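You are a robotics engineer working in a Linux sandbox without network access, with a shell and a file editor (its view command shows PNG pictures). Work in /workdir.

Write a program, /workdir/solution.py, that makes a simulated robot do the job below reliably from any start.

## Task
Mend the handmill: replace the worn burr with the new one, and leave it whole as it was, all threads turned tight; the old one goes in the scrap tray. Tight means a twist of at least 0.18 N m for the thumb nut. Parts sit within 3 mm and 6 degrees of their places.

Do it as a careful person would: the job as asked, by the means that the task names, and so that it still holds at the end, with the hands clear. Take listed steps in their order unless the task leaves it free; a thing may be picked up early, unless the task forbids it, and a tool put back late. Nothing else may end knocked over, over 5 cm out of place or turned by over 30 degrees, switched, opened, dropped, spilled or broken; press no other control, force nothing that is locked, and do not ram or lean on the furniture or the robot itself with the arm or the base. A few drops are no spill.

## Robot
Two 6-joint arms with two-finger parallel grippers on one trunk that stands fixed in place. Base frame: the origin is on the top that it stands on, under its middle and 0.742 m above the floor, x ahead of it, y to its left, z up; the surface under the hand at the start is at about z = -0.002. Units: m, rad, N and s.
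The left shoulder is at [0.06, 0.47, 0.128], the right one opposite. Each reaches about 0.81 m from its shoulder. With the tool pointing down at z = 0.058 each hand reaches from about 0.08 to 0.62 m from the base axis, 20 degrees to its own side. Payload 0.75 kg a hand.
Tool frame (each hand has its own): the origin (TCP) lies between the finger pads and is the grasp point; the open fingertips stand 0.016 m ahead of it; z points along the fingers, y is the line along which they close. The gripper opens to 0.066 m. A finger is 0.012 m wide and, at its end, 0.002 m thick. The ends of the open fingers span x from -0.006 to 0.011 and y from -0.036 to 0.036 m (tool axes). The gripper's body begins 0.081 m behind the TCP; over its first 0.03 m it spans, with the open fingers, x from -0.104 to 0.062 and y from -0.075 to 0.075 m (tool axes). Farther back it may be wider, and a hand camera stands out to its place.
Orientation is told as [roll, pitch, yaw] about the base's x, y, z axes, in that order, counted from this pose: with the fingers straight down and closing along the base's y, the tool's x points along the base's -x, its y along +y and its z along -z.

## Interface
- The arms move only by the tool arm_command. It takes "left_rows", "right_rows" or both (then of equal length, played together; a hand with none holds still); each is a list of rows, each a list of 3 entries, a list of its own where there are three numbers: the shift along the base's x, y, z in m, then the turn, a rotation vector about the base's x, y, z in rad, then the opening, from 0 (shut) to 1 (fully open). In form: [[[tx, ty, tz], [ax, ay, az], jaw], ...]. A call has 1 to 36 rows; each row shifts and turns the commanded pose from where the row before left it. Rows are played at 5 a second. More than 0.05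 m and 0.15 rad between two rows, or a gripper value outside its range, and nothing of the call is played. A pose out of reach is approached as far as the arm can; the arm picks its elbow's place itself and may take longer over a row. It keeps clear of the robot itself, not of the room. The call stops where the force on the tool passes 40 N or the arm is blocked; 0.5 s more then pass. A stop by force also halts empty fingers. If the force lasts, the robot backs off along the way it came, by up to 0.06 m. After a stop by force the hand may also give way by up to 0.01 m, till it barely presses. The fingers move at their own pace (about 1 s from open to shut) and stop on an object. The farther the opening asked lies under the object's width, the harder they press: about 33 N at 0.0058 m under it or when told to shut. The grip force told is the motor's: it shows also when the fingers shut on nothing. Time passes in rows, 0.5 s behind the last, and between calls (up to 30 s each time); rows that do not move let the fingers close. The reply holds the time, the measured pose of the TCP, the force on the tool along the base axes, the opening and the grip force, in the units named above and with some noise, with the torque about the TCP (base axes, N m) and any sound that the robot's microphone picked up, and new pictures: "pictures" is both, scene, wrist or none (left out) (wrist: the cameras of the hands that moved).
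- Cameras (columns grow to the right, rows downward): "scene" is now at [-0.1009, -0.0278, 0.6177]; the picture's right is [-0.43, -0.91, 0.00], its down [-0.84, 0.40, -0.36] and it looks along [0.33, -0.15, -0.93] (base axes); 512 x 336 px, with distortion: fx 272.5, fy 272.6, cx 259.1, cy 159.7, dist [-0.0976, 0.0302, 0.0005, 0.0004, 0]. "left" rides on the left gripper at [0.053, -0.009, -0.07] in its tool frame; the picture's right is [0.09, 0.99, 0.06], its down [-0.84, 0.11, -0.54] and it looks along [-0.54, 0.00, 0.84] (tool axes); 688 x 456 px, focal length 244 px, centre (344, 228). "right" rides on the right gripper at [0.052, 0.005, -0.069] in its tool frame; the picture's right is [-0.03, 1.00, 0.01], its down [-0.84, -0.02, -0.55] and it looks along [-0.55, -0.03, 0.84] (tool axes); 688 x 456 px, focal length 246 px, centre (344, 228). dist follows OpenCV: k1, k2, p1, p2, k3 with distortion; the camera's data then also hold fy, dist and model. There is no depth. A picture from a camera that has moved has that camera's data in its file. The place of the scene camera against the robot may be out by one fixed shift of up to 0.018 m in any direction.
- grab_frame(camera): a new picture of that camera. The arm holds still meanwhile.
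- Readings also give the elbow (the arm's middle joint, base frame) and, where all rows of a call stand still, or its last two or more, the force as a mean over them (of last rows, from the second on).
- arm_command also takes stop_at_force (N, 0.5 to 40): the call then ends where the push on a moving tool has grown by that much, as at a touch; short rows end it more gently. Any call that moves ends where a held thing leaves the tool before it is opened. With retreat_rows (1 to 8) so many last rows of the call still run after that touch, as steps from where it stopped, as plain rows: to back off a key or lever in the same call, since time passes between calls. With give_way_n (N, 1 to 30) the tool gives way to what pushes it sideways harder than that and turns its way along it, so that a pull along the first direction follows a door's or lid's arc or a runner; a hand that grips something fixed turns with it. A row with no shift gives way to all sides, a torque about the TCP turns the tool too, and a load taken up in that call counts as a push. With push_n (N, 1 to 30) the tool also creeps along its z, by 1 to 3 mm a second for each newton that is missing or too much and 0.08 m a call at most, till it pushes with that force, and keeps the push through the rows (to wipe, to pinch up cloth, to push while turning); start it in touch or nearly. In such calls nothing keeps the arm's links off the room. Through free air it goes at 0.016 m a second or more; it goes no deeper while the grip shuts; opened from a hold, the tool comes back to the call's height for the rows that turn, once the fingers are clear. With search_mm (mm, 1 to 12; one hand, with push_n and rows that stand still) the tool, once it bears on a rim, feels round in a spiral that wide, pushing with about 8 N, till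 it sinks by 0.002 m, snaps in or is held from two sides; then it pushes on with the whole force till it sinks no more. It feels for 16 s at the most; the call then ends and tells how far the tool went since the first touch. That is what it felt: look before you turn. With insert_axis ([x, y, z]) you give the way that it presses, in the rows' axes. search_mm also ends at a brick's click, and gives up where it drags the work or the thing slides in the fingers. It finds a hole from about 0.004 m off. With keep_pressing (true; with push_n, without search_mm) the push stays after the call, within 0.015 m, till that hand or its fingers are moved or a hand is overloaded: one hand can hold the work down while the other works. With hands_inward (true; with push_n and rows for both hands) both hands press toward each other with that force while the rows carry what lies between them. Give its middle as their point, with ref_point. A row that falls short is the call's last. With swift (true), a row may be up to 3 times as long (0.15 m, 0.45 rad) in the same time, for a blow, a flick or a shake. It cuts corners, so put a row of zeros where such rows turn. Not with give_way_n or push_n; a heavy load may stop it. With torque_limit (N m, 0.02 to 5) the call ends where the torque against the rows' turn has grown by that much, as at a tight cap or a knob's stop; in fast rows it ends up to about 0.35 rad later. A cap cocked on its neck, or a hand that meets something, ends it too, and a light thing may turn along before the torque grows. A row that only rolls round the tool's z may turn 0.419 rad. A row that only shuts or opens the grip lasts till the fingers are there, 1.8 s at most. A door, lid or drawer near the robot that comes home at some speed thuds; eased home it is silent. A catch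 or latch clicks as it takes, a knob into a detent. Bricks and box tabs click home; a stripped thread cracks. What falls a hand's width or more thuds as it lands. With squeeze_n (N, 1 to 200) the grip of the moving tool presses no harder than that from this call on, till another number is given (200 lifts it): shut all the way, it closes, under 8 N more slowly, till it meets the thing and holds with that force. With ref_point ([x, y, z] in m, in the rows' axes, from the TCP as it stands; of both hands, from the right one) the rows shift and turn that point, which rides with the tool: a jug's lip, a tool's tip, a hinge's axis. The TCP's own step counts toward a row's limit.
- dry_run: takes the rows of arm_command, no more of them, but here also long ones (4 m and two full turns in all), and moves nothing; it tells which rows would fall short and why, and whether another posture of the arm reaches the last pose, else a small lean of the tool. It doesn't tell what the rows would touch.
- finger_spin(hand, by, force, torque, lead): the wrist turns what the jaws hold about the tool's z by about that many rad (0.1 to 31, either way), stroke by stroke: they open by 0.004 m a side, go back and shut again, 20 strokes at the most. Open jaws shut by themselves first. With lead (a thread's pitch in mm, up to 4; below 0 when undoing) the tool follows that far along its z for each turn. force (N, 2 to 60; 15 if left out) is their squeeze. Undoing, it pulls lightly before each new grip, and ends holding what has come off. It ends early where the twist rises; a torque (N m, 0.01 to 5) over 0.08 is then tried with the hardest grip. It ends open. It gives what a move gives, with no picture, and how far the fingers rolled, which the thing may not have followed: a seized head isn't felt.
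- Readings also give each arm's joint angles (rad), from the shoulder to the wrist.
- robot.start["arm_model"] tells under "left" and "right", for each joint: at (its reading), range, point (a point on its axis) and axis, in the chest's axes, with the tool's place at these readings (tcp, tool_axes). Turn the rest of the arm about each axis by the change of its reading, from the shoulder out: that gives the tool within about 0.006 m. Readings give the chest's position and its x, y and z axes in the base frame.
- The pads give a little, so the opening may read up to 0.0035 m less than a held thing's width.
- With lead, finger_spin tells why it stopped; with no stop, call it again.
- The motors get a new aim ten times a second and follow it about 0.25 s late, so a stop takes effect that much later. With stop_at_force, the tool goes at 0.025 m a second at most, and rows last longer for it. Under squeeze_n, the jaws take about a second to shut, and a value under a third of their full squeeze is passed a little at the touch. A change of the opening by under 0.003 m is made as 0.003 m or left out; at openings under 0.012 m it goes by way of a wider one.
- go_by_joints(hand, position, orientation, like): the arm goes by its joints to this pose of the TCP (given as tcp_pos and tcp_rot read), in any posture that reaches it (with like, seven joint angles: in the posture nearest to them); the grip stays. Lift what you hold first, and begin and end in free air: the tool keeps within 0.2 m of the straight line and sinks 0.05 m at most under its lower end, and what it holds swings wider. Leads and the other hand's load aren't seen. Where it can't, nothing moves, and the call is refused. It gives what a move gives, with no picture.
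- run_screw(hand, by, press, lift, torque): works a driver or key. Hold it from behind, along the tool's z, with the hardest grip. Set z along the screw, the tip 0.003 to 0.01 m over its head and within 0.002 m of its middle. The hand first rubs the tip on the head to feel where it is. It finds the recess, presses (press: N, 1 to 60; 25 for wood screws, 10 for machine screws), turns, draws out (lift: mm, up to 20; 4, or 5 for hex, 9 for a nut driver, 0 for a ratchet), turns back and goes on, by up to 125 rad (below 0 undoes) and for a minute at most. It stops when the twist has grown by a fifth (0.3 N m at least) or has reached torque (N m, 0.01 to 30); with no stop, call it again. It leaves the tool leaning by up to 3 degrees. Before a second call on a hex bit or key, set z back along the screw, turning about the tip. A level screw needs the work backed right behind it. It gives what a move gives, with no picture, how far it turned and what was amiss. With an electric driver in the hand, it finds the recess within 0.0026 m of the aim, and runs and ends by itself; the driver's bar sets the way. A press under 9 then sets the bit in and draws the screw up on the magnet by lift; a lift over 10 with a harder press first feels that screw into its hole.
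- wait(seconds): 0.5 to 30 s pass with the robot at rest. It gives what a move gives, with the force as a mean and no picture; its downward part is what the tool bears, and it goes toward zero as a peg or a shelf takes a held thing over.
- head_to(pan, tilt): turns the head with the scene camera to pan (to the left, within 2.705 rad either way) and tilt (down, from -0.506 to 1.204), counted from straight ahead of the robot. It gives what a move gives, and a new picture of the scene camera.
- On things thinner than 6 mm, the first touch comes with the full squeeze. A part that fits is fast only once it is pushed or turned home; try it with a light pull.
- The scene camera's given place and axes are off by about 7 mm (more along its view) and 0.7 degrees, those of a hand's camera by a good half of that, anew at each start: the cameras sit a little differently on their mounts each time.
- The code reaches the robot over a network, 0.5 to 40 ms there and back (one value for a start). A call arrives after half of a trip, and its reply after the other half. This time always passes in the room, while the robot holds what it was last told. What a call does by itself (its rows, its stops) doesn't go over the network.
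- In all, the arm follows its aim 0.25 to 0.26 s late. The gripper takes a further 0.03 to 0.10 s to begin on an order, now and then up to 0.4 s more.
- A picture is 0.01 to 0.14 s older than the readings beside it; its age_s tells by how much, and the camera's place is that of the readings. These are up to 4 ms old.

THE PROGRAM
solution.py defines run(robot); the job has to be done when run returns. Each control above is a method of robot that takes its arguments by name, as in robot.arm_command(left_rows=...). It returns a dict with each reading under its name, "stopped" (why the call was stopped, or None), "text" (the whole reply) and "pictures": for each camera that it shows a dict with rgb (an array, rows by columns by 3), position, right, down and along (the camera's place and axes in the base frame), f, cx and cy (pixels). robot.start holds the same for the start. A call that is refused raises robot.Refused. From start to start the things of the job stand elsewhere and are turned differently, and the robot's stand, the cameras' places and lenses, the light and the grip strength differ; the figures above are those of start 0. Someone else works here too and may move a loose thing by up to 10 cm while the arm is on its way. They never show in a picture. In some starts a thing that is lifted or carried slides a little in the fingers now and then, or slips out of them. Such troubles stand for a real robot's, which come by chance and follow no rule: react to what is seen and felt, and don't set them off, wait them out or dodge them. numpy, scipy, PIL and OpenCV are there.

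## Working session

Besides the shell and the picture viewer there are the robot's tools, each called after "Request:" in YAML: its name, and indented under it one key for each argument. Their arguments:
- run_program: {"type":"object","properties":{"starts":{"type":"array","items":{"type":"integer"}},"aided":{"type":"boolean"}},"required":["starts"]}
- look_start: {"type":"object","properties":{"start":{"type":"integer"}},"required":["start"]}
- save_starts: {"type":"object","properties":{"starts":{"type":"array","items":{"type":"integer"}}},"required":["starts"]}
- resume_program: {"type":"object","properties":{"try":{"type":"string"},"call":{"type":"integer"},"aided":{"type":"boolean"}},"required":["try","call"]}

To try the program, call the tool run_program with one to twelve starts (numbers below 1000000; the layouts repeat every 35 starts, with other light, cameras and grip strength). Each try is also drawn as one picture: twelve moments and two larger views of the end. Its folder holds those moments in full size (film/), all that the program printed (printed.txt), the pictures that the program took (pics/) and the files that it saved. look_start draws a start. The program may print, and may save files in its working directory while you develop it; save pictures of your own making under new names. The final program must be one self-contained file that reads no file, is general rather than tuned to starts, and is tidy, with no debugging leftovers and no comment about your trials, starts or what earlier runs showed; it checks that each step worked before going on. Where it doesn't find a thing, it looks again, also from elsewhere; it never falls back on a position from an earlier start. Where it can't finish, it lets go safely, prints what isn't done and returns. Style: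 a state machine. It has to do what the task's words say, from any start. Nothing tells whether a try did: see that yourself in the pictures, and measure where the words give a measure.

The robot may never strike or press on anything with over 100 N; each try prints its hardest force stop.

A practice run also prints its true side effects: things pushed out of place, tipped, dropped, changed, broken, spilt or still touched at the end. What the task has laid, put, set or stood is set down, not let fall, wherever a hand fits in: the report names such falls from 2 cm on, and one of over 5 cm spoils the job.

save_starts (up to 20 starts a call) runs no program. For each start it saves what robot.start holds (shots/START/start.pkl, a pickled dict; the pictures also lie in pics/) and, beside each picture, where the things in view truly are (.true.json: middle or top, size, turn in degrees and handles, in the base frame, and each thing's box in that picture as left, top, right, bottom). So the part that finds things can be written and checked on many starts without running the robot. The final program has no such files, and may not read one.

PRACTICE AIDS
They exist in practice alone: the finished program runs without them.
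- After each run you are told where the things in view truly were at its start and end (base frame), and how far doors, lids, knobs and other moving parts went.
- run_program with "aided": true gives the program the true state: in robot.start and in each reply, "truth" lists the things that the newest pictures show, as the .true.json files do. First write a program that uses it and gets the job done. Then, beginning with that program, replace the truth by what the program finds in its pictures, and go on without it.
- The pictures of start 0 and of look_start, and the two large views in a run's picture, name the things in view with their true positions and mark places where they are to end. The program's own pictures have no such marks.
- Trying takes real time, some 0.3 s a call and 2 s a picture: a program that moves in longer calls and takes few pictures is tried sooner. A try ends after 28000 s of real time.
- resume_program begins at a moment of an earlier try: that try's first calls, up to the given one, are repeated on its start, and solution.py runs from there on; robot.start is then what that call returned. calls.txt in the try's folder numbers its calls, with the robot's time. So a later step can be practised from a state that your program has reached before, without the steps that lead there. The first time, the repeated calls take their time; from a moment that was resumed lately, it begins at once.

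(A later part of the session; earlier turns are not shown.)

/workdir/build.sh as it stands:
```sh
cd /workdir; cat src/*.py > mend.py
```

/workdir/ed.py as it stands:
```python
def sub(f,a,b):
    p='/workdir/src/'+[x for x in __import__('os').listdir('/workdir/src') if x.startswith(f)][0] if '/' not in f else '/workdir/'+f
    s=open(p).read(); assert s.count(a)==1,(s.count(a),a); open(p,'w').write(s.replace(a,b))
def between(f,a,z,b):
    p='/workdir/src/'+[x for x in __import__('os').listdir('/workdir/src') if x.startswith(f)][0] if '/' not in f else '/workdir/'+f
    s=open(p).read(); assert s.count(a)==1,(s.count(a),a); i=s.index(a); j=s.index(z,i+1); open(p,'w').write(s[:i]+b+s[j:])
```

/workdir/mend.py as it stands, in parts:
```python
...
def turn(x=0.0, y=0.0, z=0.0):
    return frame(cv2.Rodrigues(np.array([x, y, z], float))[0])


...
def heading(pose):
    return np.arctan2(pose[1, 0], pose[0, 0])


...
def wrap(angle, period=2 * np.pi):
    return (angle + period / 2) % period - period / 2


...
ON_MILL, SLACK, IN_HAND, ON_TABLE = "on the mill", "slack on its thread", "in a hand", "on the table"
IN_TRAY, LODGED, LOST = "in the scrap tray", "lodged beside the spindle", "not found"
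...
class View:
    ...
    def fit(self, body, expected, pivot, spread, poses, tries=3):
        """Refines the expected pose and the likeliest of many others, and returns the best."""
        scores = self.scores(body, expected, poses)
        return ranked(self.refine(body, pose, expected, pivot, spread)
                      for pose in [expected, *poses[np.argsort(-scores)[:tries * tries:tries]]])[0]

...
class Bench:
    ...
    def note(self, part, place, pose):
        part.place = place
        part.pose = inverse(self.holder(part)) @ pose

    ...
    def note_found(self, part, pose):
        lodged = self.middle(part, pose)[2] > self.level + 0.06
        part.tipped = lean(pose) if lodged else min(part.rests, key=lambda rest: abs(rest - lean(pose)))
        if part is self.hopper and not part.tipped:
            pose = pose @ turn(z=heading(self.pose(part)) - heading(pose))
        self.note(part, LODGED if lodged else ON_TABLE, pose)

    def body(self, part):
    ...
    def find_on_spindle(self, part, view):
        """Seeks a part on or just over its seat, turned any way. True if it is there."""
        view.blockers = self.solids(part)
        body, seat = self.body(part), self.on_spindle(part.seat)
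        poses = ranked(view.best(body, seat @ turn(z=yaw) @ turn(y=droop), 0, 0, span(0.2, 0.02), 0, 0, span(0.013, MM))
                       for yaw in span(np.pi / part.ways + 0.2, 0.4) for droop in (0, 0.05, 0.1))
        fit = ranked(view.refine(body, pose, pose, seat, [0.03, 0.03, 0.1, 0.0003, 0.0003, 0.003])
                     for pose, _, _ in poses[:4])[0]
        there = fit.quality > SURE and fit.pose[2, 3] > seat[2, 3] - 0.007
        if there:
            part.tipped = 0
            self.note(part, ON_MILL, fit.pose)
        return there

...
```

Request:
run_program:
  starts: [710,711,712,713,714,715,716,717,718,719,720,721]

```text
start 710: the program ran to its end; ended at 981 s after 525 calls; force stops 0; side effects: none; picture: runs/046_start710/film.png
truly, at the start (base frame, m): new burr middle [0.129, -0.173, -0.002], turned 94.0 degrees; runner with its shaft middle [0.195, 0.096, 0.126], turned -85.0 degrees; brass hopper middle [0.195, 0.096, 0.106], turned -85.0 degrees; crank middle [0.198, 0.056, 0.18], turned -85.0 degrees; thumb nut middle [0.195, 0.096, 0.178], turned -85.0 degrees; scrap tray top [0.328, -0.102, -0.005], turned -121.0 degrees; scrap tray middle [0.328, -0.102, 0.002], turned -121.0 degrees; leaflet middle [0.401, 0.392, 0.116], turned -81.0 degrees; sealed herb jar middle [0.564, -0.086, 0.061], turned -135.0 degrees; sealed herb jar middle [0.563, -0.246, 0.061], turned -49.0 degrees
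truly, at the end (base frame, m): runner with its shaft middle [0.195, 0.096, 0.126], turned -86.0 degrees; brass hopper middle [0.195, 0.096, 0.106], turned -86.0 degrees; crank middle [0.197, 0.056, 0.18], turned -87.0 degrees; thumb nut middle [0.195, 0.096, 0.178], turned -124.0 degrees; worn burr middle [0.326, -0.107, 0.002], turned -1.0 degrees; scrap tray top [0.328, -0.102, -0.005], turned -121.0 degrees; leaflet middle [0.401, 0.392, 0.116], turned -81.0 degrees
The thumb nut took a twist of 0.32 N m.
The handmill is mended.

start 711: the program ran to its end; ended at 1000 s after 557 calls; force stops 0; side effects: none; picture: runs/046_start711/film.png
truly, at the start (base frame, m): new burr middle [0.216, -0.125, 0.001], turned -10.0 degrees; runner with its shaft middle [0.192, 0.041, 0.123], turned -89.0 degrees; brass hopper middle [0.192, 0.041, 0.104], turned -89.0 degrees; crank middle [0.192, 0.002, 0.174], turned -89.0 degrees; thumb nut middle [0.192, 0.041, 0.172], turned -89.0 degrees; scrap tray top [0.173, -0.305, -0.002], turned -97.0 degrees; leaflet middle [0.434, 0.389, 0.119], turned -72.0 degrees; sealed herb jar middle [0.556, -0.178, 0.067], turned -66.0 degrees; scrap tray middle [0.173, -0.305, 0.005], turned -97.0 degrees; sealed herb jar middle [0.576, -0.325, 0.067], turned -84.0 degrees; sealed herb jar middle [0.547, -0.433, 0.067], turned -73.0 degrees
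truly, at the end (base frame, m): runner with its shaft middle [0.192, 0.041, 0.123], turned -89.0 degrees; brass hopper middle [0.192, 0.04, 0.104], turned -91.0 degrees; crank middle [0.192, 0.002, 0.174], turned -90.0 degrees; thumb nut middle [0.192, 0.041, 0.172], turned -149.0 degrees; worn burr middle [0.171, -0.301, 0.005], turned -15.0 degrees; scrap tray top [0.173, -0.305, -0.002], turned -97.0 degrees; leaflet middle [0.434, 0.389, 0.119], turned -72.0 degrees; scrap tray middle [0.173, -0.305, 0.005], turned -97.0 degrees; sealed herb jar middle [0.547, -0.433, 0.067], turned -73.0 degrees
Trouble: the crank is not where it was.
Trouble: the crank slipped out of the fingers.
The thumb nut took a twist of 0.32 N m.
The handmill is mended.

start 712: the program ran to its end; ended at 947 s after 526 calls; force stops 0; side effects: none; picture: runs/046_start712/film.png
truly, at the start (base frame, m): new burr middle [0.159, -0.285, 0.0], turned 138.0 degrees; runner with its shaft middle [0.192, 0.057, 0.125], turned -87.0 degrees; brass hopper middle [0.192, 0.057, 0.105], turned -87.0 degrees; crank middle [0.195, 0.017, 0.178], turned -87.0 degrees; thumb nut middle [0.192, 0.057, 0.176], turned -87.0 degrees; scrap tray top [0.284, -0.159, -0.003], turned 101.0 degrees; leaflet middle [0.408, 0.344, 0.12], turned -95.0 degrees; scrap tray middle [0.284, -0.159, 0.004], turned 101.0 degrees; sealed herb jar middle [0.576, -0.288, 0.068], turned -80.0 degrees; sealed herb jar middle [0.582, -0.154, 0.068], turned -119.0 degrees; sealed herb jar middle [0.556, -0.407, 0.068], turned -105.0 degrees
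truly, at the end (base frame, m): runner with its shaft middle [0.192, 0.057, 0.125], turned 94.0 degrees; brass hopper middle [0.191, 0.056, 0.105], turned -88.0 degrees; crank middle [0.194, 0.017, 0.178], turned -87.0 degrees; thumb nut middle [0.192, 0.057, 0.176], turned -121.0 degrees; worn burr middle [0.286, -0.16, 0.004], turned 47.0 degrees; scrap tray top [0.284, -0.159, -0.003], turned 101.0 degrees; leaflet middle [0.408, 0.344, 0.12], turned -95.0 degrees; scrap tray middle [0.284, -0.159, 0.004], turned 101.0 degrees; sealed herb jar middle [0.556, -0.407, 0.068], turned -105.0 degrees
Trouble: the runner has slid in the fingers.
The thumb nut took a twist of 0.33 N m.
The handmill is mended.

start 713: the program ran to its end; ended at 876 s after 481 calls; force stops 0; side effects: none; picture: runs/046_start713/film.png
truly, at the start (base frame, m): new burr middle [0.277, -0.061, 0.004], turned -146.0 degrees; runner with its shaft middle [0.145, 0.061, 0.125], turned -86.0 degrees; brass hopper middle [0.145, 0.061, 0.106], turned -86.0 degrees; crank middle [0.148, 0.021, 0.174], turned -86.0 degrees; thumb nut middle [0.145, 0.061, 0.175], turned 1.0 degrees; scrap tray top [0.061, -0.238, 0.002], turned 90.0 degrees; leaflet middle [0.383, 0.359, 0.13], turned -76.0 degrees; sealed herb jar middle [0.492, -0.275, 0.07], turned -94.0 degrees; sealed herb jar middle [0.539, -0.121, 0.07], turned -84.0 degrees; scrap tray middle [0.061, -0.238, 0.008], turned 90.0 degrees
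truly, at the end (base frame, m): runner with its shaft middle [0.145, 0.062, 0.125], turned -86.0 degrees; brass hopper middle [0.145, 0.06, 0.106], turned -87.0 degrees; crank middle [0.147, 0.023, 0.176], turned -87.0 degrees; thumb nut middle [0.145, 0.061, 0.174], turned -128.0 degrees; worn burr middle [0.063, -0.235, 0.008], turned 166.0 degrees; scrap tray top [0.061, -0.238, 0.002], turned 90.0 degrees; leaflet middle [0.383, 0.359, 0.13], turned -76.0 degrees; sealed herb jar middle [0.492, -0.275, 0.07], turned -94.0 degrees; scrap tray middle [0.061, -0.238, 0.008], turned 90.0 degrees; sealed herb jar middle [0.532, -0.415, 0.07], turned -84.0 degrees
The thumb nut took a twist of 0.34 N m.
The handmill is mended.

start 714: the program ran to its end; ended at 890 s after 474 calls; force stops 0; side effects: none; picture: runs/046_start714/film.png
truly, at the start (base frame, m): new burr middle [0.084, -0.1, 0.001], turned 2.0 degrees; runner with its shaft middle [0.196, 0.029, 0.124], turned -90.0 degrees; brass hopper middle [0.196, 0.029, 0.105], turned -90.0 degrees; crank middle [0.196, -0.011, 0.176], turned -90.0 degrees; thumb nut middle [0.196, 0.029, 0.175], turned 11.0 degrees; scrap tray top [0.297, -0.369, -0.001], turned 142.0 degrees; leaflet middle [0.449, 0.345, 0.131], turned -76.0 degrees; scrap tray middle [0.297, -0.369, 0.005], turned 142.0 degrees; sealed herb jar middle [0.529, -0.237, 0.065], turned -150.0 degrees; sealed herb jar middle [0.578, -0.339, 0.065], turned -85.0 degrees
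truly, at the end (base frame, m): runner with its shaft middle [0.196, 0.029, 0.124], turned -89.0 degrees; brass hopper middle [0.197, 0.028, 0.105], turned -91.0 degrees; crank middle [0.196, -0.01, 0.176], turned -91.0 degrees; thumb nut middle [0.196, 0.029, 0.175], turned -130.0 degrees; worn burr middle [0.296, -0.371, 0.005], turned 122.0 degrees; scrap tray top [0.297, -0.369, -0.001], turned 142.0 degrees; leaflet middle [0.449, 0.345, 0.131], turned -76.0 degrees; scrap tray middle [0.297, -0.369, 0.005], turned 142.0 degrees; sealed herb jar middle [0.552, -0.454, 0.065], turned -57.0 degrees; sealed herb jar middle [0.529, -0.237, 0.065], turned -150.0 degrees
Trouble: the hopper is not where it was.
The thumb nut took a twist of 0.33 N m.
The handmill is mended.

start 715: the program ran to its end; ended at 950 s after 517 calls; force stops 0; side effects: none; picture: runs/046_start715/film.png
truly, at the start (base frame, m): new burr middle [0.32, -0.256, 0.004], turned -125.0 degrees; runner with its shaft middle [0.163, 0.074, 0.134], turned -84.0 degrees; brass hopper middle [0.163, 0.074, 0.113], turned -84.0 degrees; crank middle [0.167, 0.033, 0.189], turned -84.0 degrees; thumb nut middle [0.163, 0.074, 0.186], turned -84.0 degrees; scrap tray top [0.168, -0.076, 0.001], turned -99.0 degrees; leaflet middle [0.397, 0.386, 0.138], turned -95.0 degrees; scrap tray middle [0.168, -0.076, 0.008], turned -99.0 degrees; sealed herb jar middle [0.526, -0.131, 0.07], turned -148.0 degrees; sealed herb jar middle [0.556, -0.26, 0.07], turned -48.0 degrees
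truly, at the end (base frame, m): runner with its shaft middle [0.163, 0.074, 0.134], turned -84.0 degrees; brass hopper middle [0.164, 0.073, 0.113], turned -85.0 degrees; crank middle [0.167, 0.033, 0.188], turned -85.0 degrees; thumb nut middle [0.163, 0.074, 0.186], turned -12.0 degrees; worn burr middle [0.168, -0.074, 0.008], turned 30.0 degrees; scrap tray top [0.168, -0.076, 0.001], turned -99.0 degrees; leaflet middle [0.397, 0.386, 0.138], turned -95.0 degrees
The thumb nut took a twist of 0.34 N m.
The handmill is mended.

start 716: the program ran to its end; ended at 952 s after 520 calls; force stops 0; side effects: none; picture: runs/046_start716/film.png
truly, at the start (base frame, m): new burr middle [0.211, -0.085, 0.001], turned 64.0 degrees; runner with its shaft middle [0.186, 0.083, 0.122], turned -86.0 degrees; brass hopper middle [0.186, 0.083, 0.103], turned -86.0 degrees; crank middle [0.189, 0.044, 0.171], turned -86.0 degrees; thumb nut middle [0.186, 0.083, 0.172], turned -83.0 degrees; scrap tray top [0.086, -0.266, -0.001], turned -89.0 degrees; leaflet middle [0.428, 0.303, 0.118], turned -65.0 degrees; sealed herb jar middle [0.572, -0.126, 0.067], turned -82.0 degrees; scrap tray middle [0.086, -0.266, 0.005], turned -89.0 degrees; sealed herb jar middle [0.547, -0.252, 0.067], turned -97.0 degrees
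truly, at the end (base frame, m): runner with its shaft middle [0.186, 0.084, 0.122], turned -85.0 degrees; brass hopper middle [0.186, 0.082, 0.103], turned -86.0 degrees; crank middle [0.189, 0.046, 0.173], turned -86.0 degrees; thumb nut middle [0.186, 0.083, 0.171], turned 57.0 degrees; worn burr middle [0.088, -0.263, 0.005], turned 16.0 degrees; scrap tray top [0.086, -0.266, -0.001], turned -89.0 degrees; leaflet middle [0.428, 0.303, 0.118], turned -65.0 degrees; scrap tray middle [0.086, -0.266, 0.005], turned -89.0 degrees
The thumb nut took a twist of 0.32 N m.
The handmill is mended.

start 717: the program ran to its end; ended at 1188 s after 591 calls; force stops 0; side effects: none; picture: runs/046_start717/film.png
truly, at the start (base frame, m): new burr middle [0.168, -0.195, 0.005], turned 35.0 degrees; runner with its shaft middle [0.152, 0.074, 0.127], turned -92.0 degrees; brass hopper middle [0.152, 0.074, 0.108], turned -92.0 degrees; crank middle [0.151, 0.034, 0.177], turned -92.0 degrees; thumb nut middle [0.152, 0.074, 0.177], turned 144.0 degrees; scrap tray top [0.041, -0.258, 0.002], turned -92.0 degrees; sealed herb jar middle [0.471, -0.184, 0.07], turned -122.0 degrees; sealed herb jar middle [0.472, -0.305, 0.07], turned -102.0 degrees; leaflet middle [0.458, 0.268, 0.134], turned -91.0 degrees; scrap tray middle [0.041, -0.258, 0.009], turned -92.0 degrees; sealed herb jar middle [0.524, -0.464, 0.07], turned -97.0 degrees
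truly, at the end (base frame, m): runner with its shaft middle [0.152, 0.075, 0.127], turned 89.0 degrees; brass hopper middle [0.153, 0.073, 0.108], turned -92.0 degrees; crank middle [0.151, 0.036, 0.179], turned -92.0 degrees; thumb nut middle [0.152, 0.074, 0.177], turned 7.0 degrees; worn burr middle [0.044, -0.255, 0.009], turned 164.0 degrees; scrap tray top [0.041, -0.258, 0.002], turned -92.0 degrees; leaflet middle [0.458, 0.268, 0.134], turned -91.0 degrees; sealed herb jar middle [0.472, -0.305, 0.07], turned -102.0 degrees; scrap tray middle [0.041, -0.258, 0.009], turned -92.0 degrees; sealed herb jar middle [0.524, -0.464, 0.07], turned -97.0 degrees; sealed herb jar middle [0.471, -0.184, 0.07], turned -122.0 degrees
Trouble: the runner is not where it was.
The thumb nut took a twist of 0.32 N m.
The handmill is mended.

start 718: the program ran to its end; ended at 894 s after 502 calls; force stops 0; side effects: none; picture: runs/046_start718/film.png
truly, at the start (base frame, m): new burr middle [0.269, 0.004, 0.0], turned -101.0 degrees; runner with its shaft middle [0.168, 0.054, 0.126], turned -92.0 degrees; brass hopper middle [0.168, 0.054, 0.107], turned -92.0 degrees; crank middle [0.167, 0.012, 0.176], turned -92.0 degrees; thumb nut middle [0.168, 0.054, 0.18], turned -81.0 degrees; scrap tray top [0.124, -0.269, -0.003], turned 164.0 degrees; sealed herb jar middle [0.501, -0.185, 0.065], turned -120.0 degrees; leaflet middle [0.457, 0.309, 0.131], turned -95.0 degrees; scrap tray middle [0.124, -0.269, 0.004], turned 164.0 degrees
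truly, at the end (base frame, m): runner with its shaft middle [0.168, 0.054, 0.126], turned -90.0 degrees; brass hopper middle [0.169, 0.052, 0.107], turned -92.0 degrees; crank middle [0.167, 0.014, 0.179], turned -91.0 degrees; thumb nut middle [0.168, 0.054, 0.177], turned -97.0 degrees; worn burr middle [0.125, -0.271, 0.004], turned 136.0 degrees; scrap tray top [0.124, -0.269, -0.003], turned 164.0 degrees; leaflet middle [0.457, 0.309, 0.131], turned -95.0 degrees; scrap tray middle [0.124, -0.269, 0.004], turned 164.0 degrees; sealed herb jar middle [0.526, -0.368, 0.065], turned -61.0 degrees
The thumb nut took a twist of 0.35 N m.
The handmill is mended.

start 719: the program ran to its end; ended at 1106 s after 602 calls; force stops 0; side effects: none; picture: runs/046_start719/film.png
truly, at the start (base frame, m): new burr middle [0.291, -0.189, 0.005], turned -63.0 degrees; runner with its shaft middle [0.126, 0.081, 0.126], turned -93.0 degrees; brass hopper middle [0.126, 0.081, 0.107], turned -93.0 degrees; crank middle [0.125, 0.042, 0.177], turned -93.0 degrees; thumb nut middle [0.126, 0.081, 0.175], turned -93.0 degrees; scrap tray top [0.014, -0.246, 0.003], turned -116.0 degrees; sealed herb jar middle [0.444, -0.153, 0.071], turned -45.0 degrees; sealed herb jar middle [0.475, -0.273, 0.071], turned -102.0 degrees; leaflet middle [0.343, 0.393, 0.128], turned -80.0 degrees; sealed herb jar middle [0.473, -0.451, 0.071], turned -30.0 degrees; scrap tray middle [0.014, -0.246, 0.01], turned -116.0 degrees
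truly, at the end (base frame, m): runner with its shaft middle [0.126, 0.08, 0.126], turned -93.0 degrees; brass hopper middle [0.127, 0.079, 0.107], turned -94.0 degrees; crank middle [0.124, 0.042, 0.177], turned -94.0 degrees; thumb nut middle [0.126, 0.081, 0.175], turned -126.0 degrees; worn burr middle [0.016, -0.242, 0.009], turned 135.0 degrees; scrap tray top [0.014, -0.246, 0.003], turned -116.0 degrees; leaflet middle [0.343, 0.393, 0.128], turned -80.0 degrees; sealed herb jar middle [0.473, -0.451, 0.071], turned -30.0 degrees; sealed herb jar middle [0.475, -0.273, 0.071], turned -102.0 degrees; sealed herb jar middle [0.444, -0.153, 0.071], turned -45.0 degrees; scrap tray middle [0.014, -0.246, 0.01], turned -116.0 degrees
Trouble: the new burr slipped out of the fingers.
Trouble: the right arm was held up: out of reach.
Trouble: the crank slipped out of the fingers.
The thumb nut took a twist of 0.32 N m.
The handmill is mended.

start 720: the program ran to its end; ended at 875 s after 488 calls; force stops 0; side effects: none; picture: runs/046_start720/film.png
truly, at the start (base frame, m): new burr middle [0.002, -0.337, 0.006], turned 106.0 degrees; runner with its shaft middle [0.136, 0.077, 0.134], turned -84.0 degrees; brass hopper middle [0.136, 0.077, 0.114], turned -84.0 degrees; crank middle [0.14, 0.036, 0.189], turned -84.0 degrees; thumb nut middle [0.136, 0.077, 0.187], turned -84.0 degrees; scrap tray top [0.243, -0.244, 0.003], turned -74.0 degrees; leaflet middle [0.365, 0.438, 0.131], turned -84.0 degrees; scrap tray middle [0.243, -0.244, 0.01], turned -74.0 degrees; sealed herb jar middle [0.506, -0.127, 0.071], turned -46.0 degrees; sealed herb jar middle [0.55, -0.254, 0.071], turned -79.0 degrees; sealed herb jar middle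 [0.565, -0.405, 0.071], turned -79.0 degrees
truly, at the end (base frame, m): runner with its shaft middle [0.136, 0.077, 0.134], turned -83.0 degrees; brass hopper middle [0.136, 0.076, 0.114], turned -85.0 degrees; crank middle [0.14, 0.037, 0.189], turned -84.0 degrees; thumb nut middle [0.136, 0.077, 0.187], turned -178.0 degrees; worn burr middle [0.245, -0.245, 0.01], turned -11.0 degrees; scrap tray top [0.243, -0.244, 0.003], turned -74.0 degrees; leaflet middle [0.365, 0.438, 0.131], turned -84.0 degrees; scrap tray middle [0.243, -0.244, 0.01], turned -74.0 degrees; sealed herb jar middle [0.565, -0.405, 0.071], turned -79.0 degrees
The thumb nut took a twist of 0.32 N m.
The handmill is mended.

start 721: the program ran to its end; ended at 864 s after 483 calls; force stops 0; side effects: none; picture: runs/046_start721/film.png
truly, at the start (base frame, m): new burr middle [0.186, -0.313, 0.0], turned -7.0 degrees; runner with its shaft middle [0.165, 0.049, 0.123], turned -86.0 degrees; brass hopper middle [0.165, 0.049, 0.104], turned -86.0 degrees; crank middle [0.168, 0.009, 0.172], turned -86.0 degrees; thumb nut middle [0.165, 0.049, 0.174], turned 160.0 degrees; scrap tray top [0.236, -0.172, -0.002], turned 83.0 degrees; leaflet middle [0.403, 0.293, 0.131], turned -70.0 degrees; scrap tray middle [0.236, -0.172, 0.005], turned 83.0 degrees; sealed herb jar middle [0.558, -0.137, 0.064], turned -135.0 degrees; sealed herb jar middle [0.555, -0.297, 0.064], turned -96.0 degrees
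truly, at the end (base frame, m): runner with its shaft middle [0.165, 0.049, 0.123], turned -85.0 degrees; brass hopper middle [0.166, 0.048, 0.104], turned -86.0 degrees; crank middle [0.168, 0.01, 0.174], turned -86.0 degrees; thumb nut middle [0.165, 0.049, 0.173], turned 21.0 degrees; worn burr middle [0.235, -0.171, 0.004], turned -1.0 degrees; scrap tray top [0.236, -0.172, -0.002], turned 83.0 degrees; leaflet middle [0.403, 0.293, 0.131], turned -70.0 degrees; scrap tray middle [0.236, -0.172, 0.005], turned 83.0 degrees
The thumb nut took a twist of 0.35 N m.
The handmill is mended.
```

View /workdir/runs/046_start719/film.png

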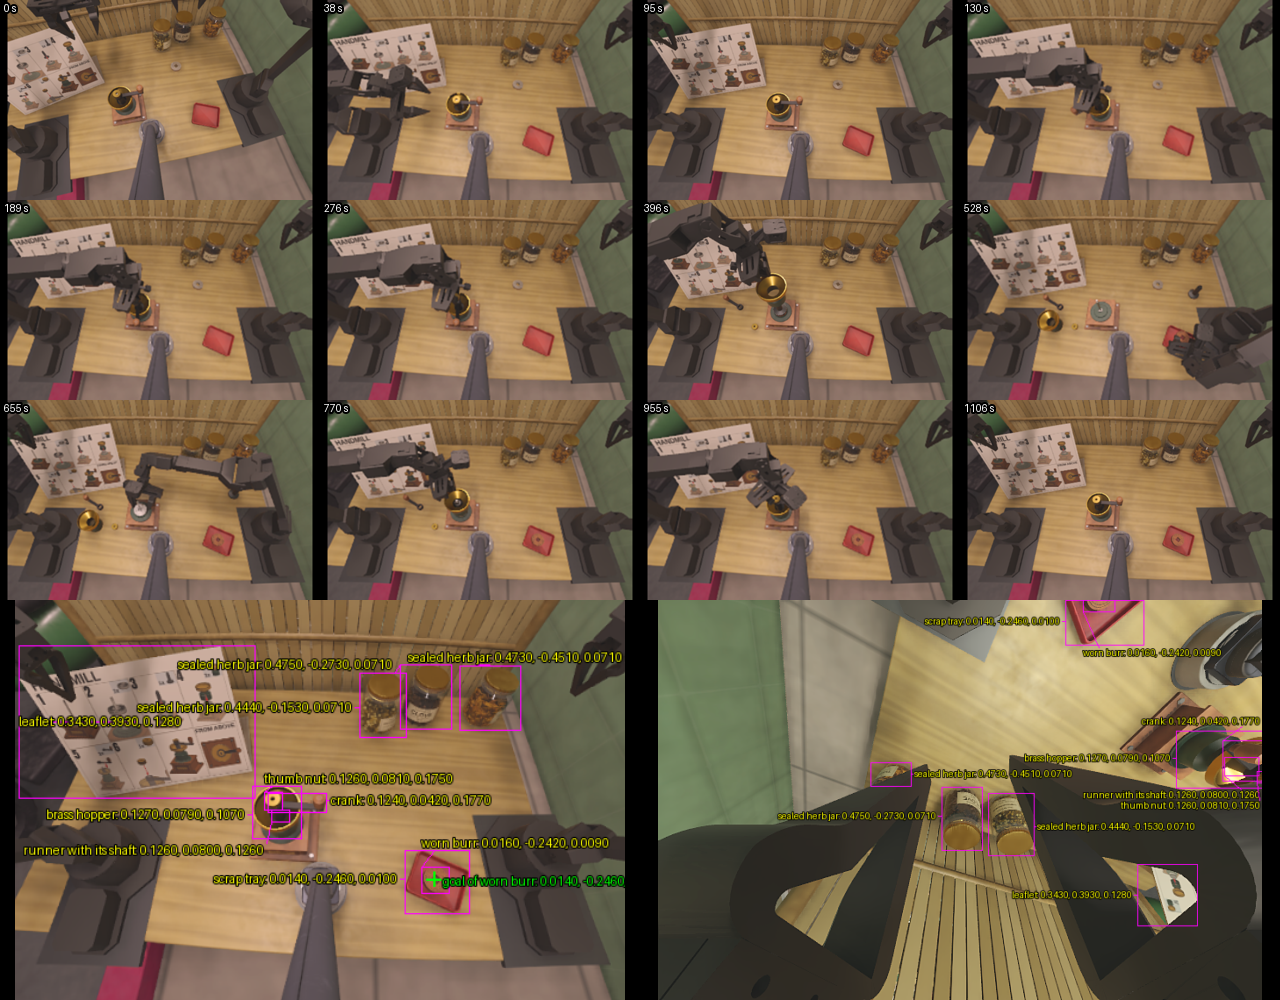

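View /workdir/runs/046_start717/film.png

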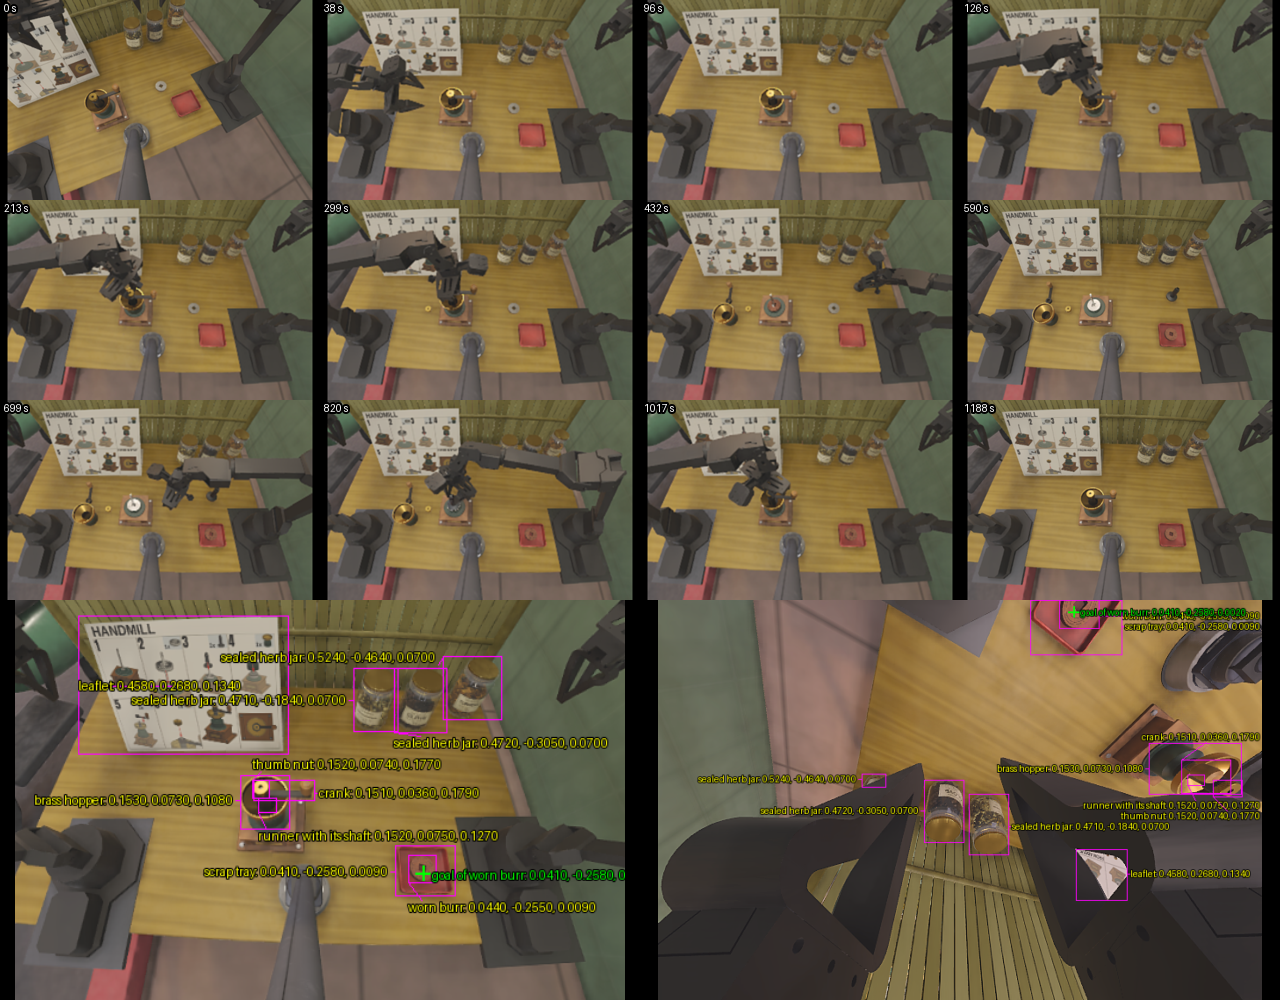

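```bash
cd /workdir; python3 - <<'E'
import sys; sys.path.insert(0,'/workdir')
from ed import *
sub('e','''        if part is self.hopper and not part.tipped:
            pose = pose @ turn(z=heading(self.pose(part)) - heading(pose))
        self.note(part, LODGED if lodged else ON_TABLE, pose)
''','''        self.note(part, LODGED if lodged else ON_TABLE, self.as_before(part, pose))

    def as_before(self, part, pose):
        """Of the poses in which an upright hopper or runner looks the same, the nearest to its last heading."""
        if part.tipped or part not in (self.hopper, self.runner):
            return pose
        back = heading(self.pose(part)) - heading(pose)
        return pose @ turn(z=back - wrap(back, np.pi / 2) * (part is self.runner))
''')
sub('e','self.note(part, ON_MILL, fit.pose)','self.note(part, ON_MILL, self.as_before(part, fit.pose))')
E
sh build.sh; awk 'length>120' mend.py; diff mend.py /tmp/mend_046.py; cp mend.py solution.py; cp mend.py /tmp/mend_047.py; python3 -c "import solution"
```

```text
984,991c984,986
<         self.note(part, LODGED if lodged else ON_TABLE, self.as_before(part, pose))
< 
<     def as_before(self, part, pose):
<         """Of the poses in which an upright hopper or runner looks the same, the nearest to its last heading."""
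<         if part.tipped or part not in (self.hopper, self.runner):
<             return pose
<         back = heading(self.pose(part)) - heading(pose)
<         return pose @ turn(z=back - wrap(back, np.pi / 2) * (part is self.runner))
---
>         if part is self.hopper and not part.tipped:
>             pose = pose @ turn(z=heading(self.pose(part)) - heading(pose))
>         self.note(part, LODGED if lodged else ON_TABLE, pose)
1183c1178
<             self.note(part, ON_MILL, self.as_before(part, fit.pose))
---
>             self.note(part, ON_MILL, fit.pose)
```

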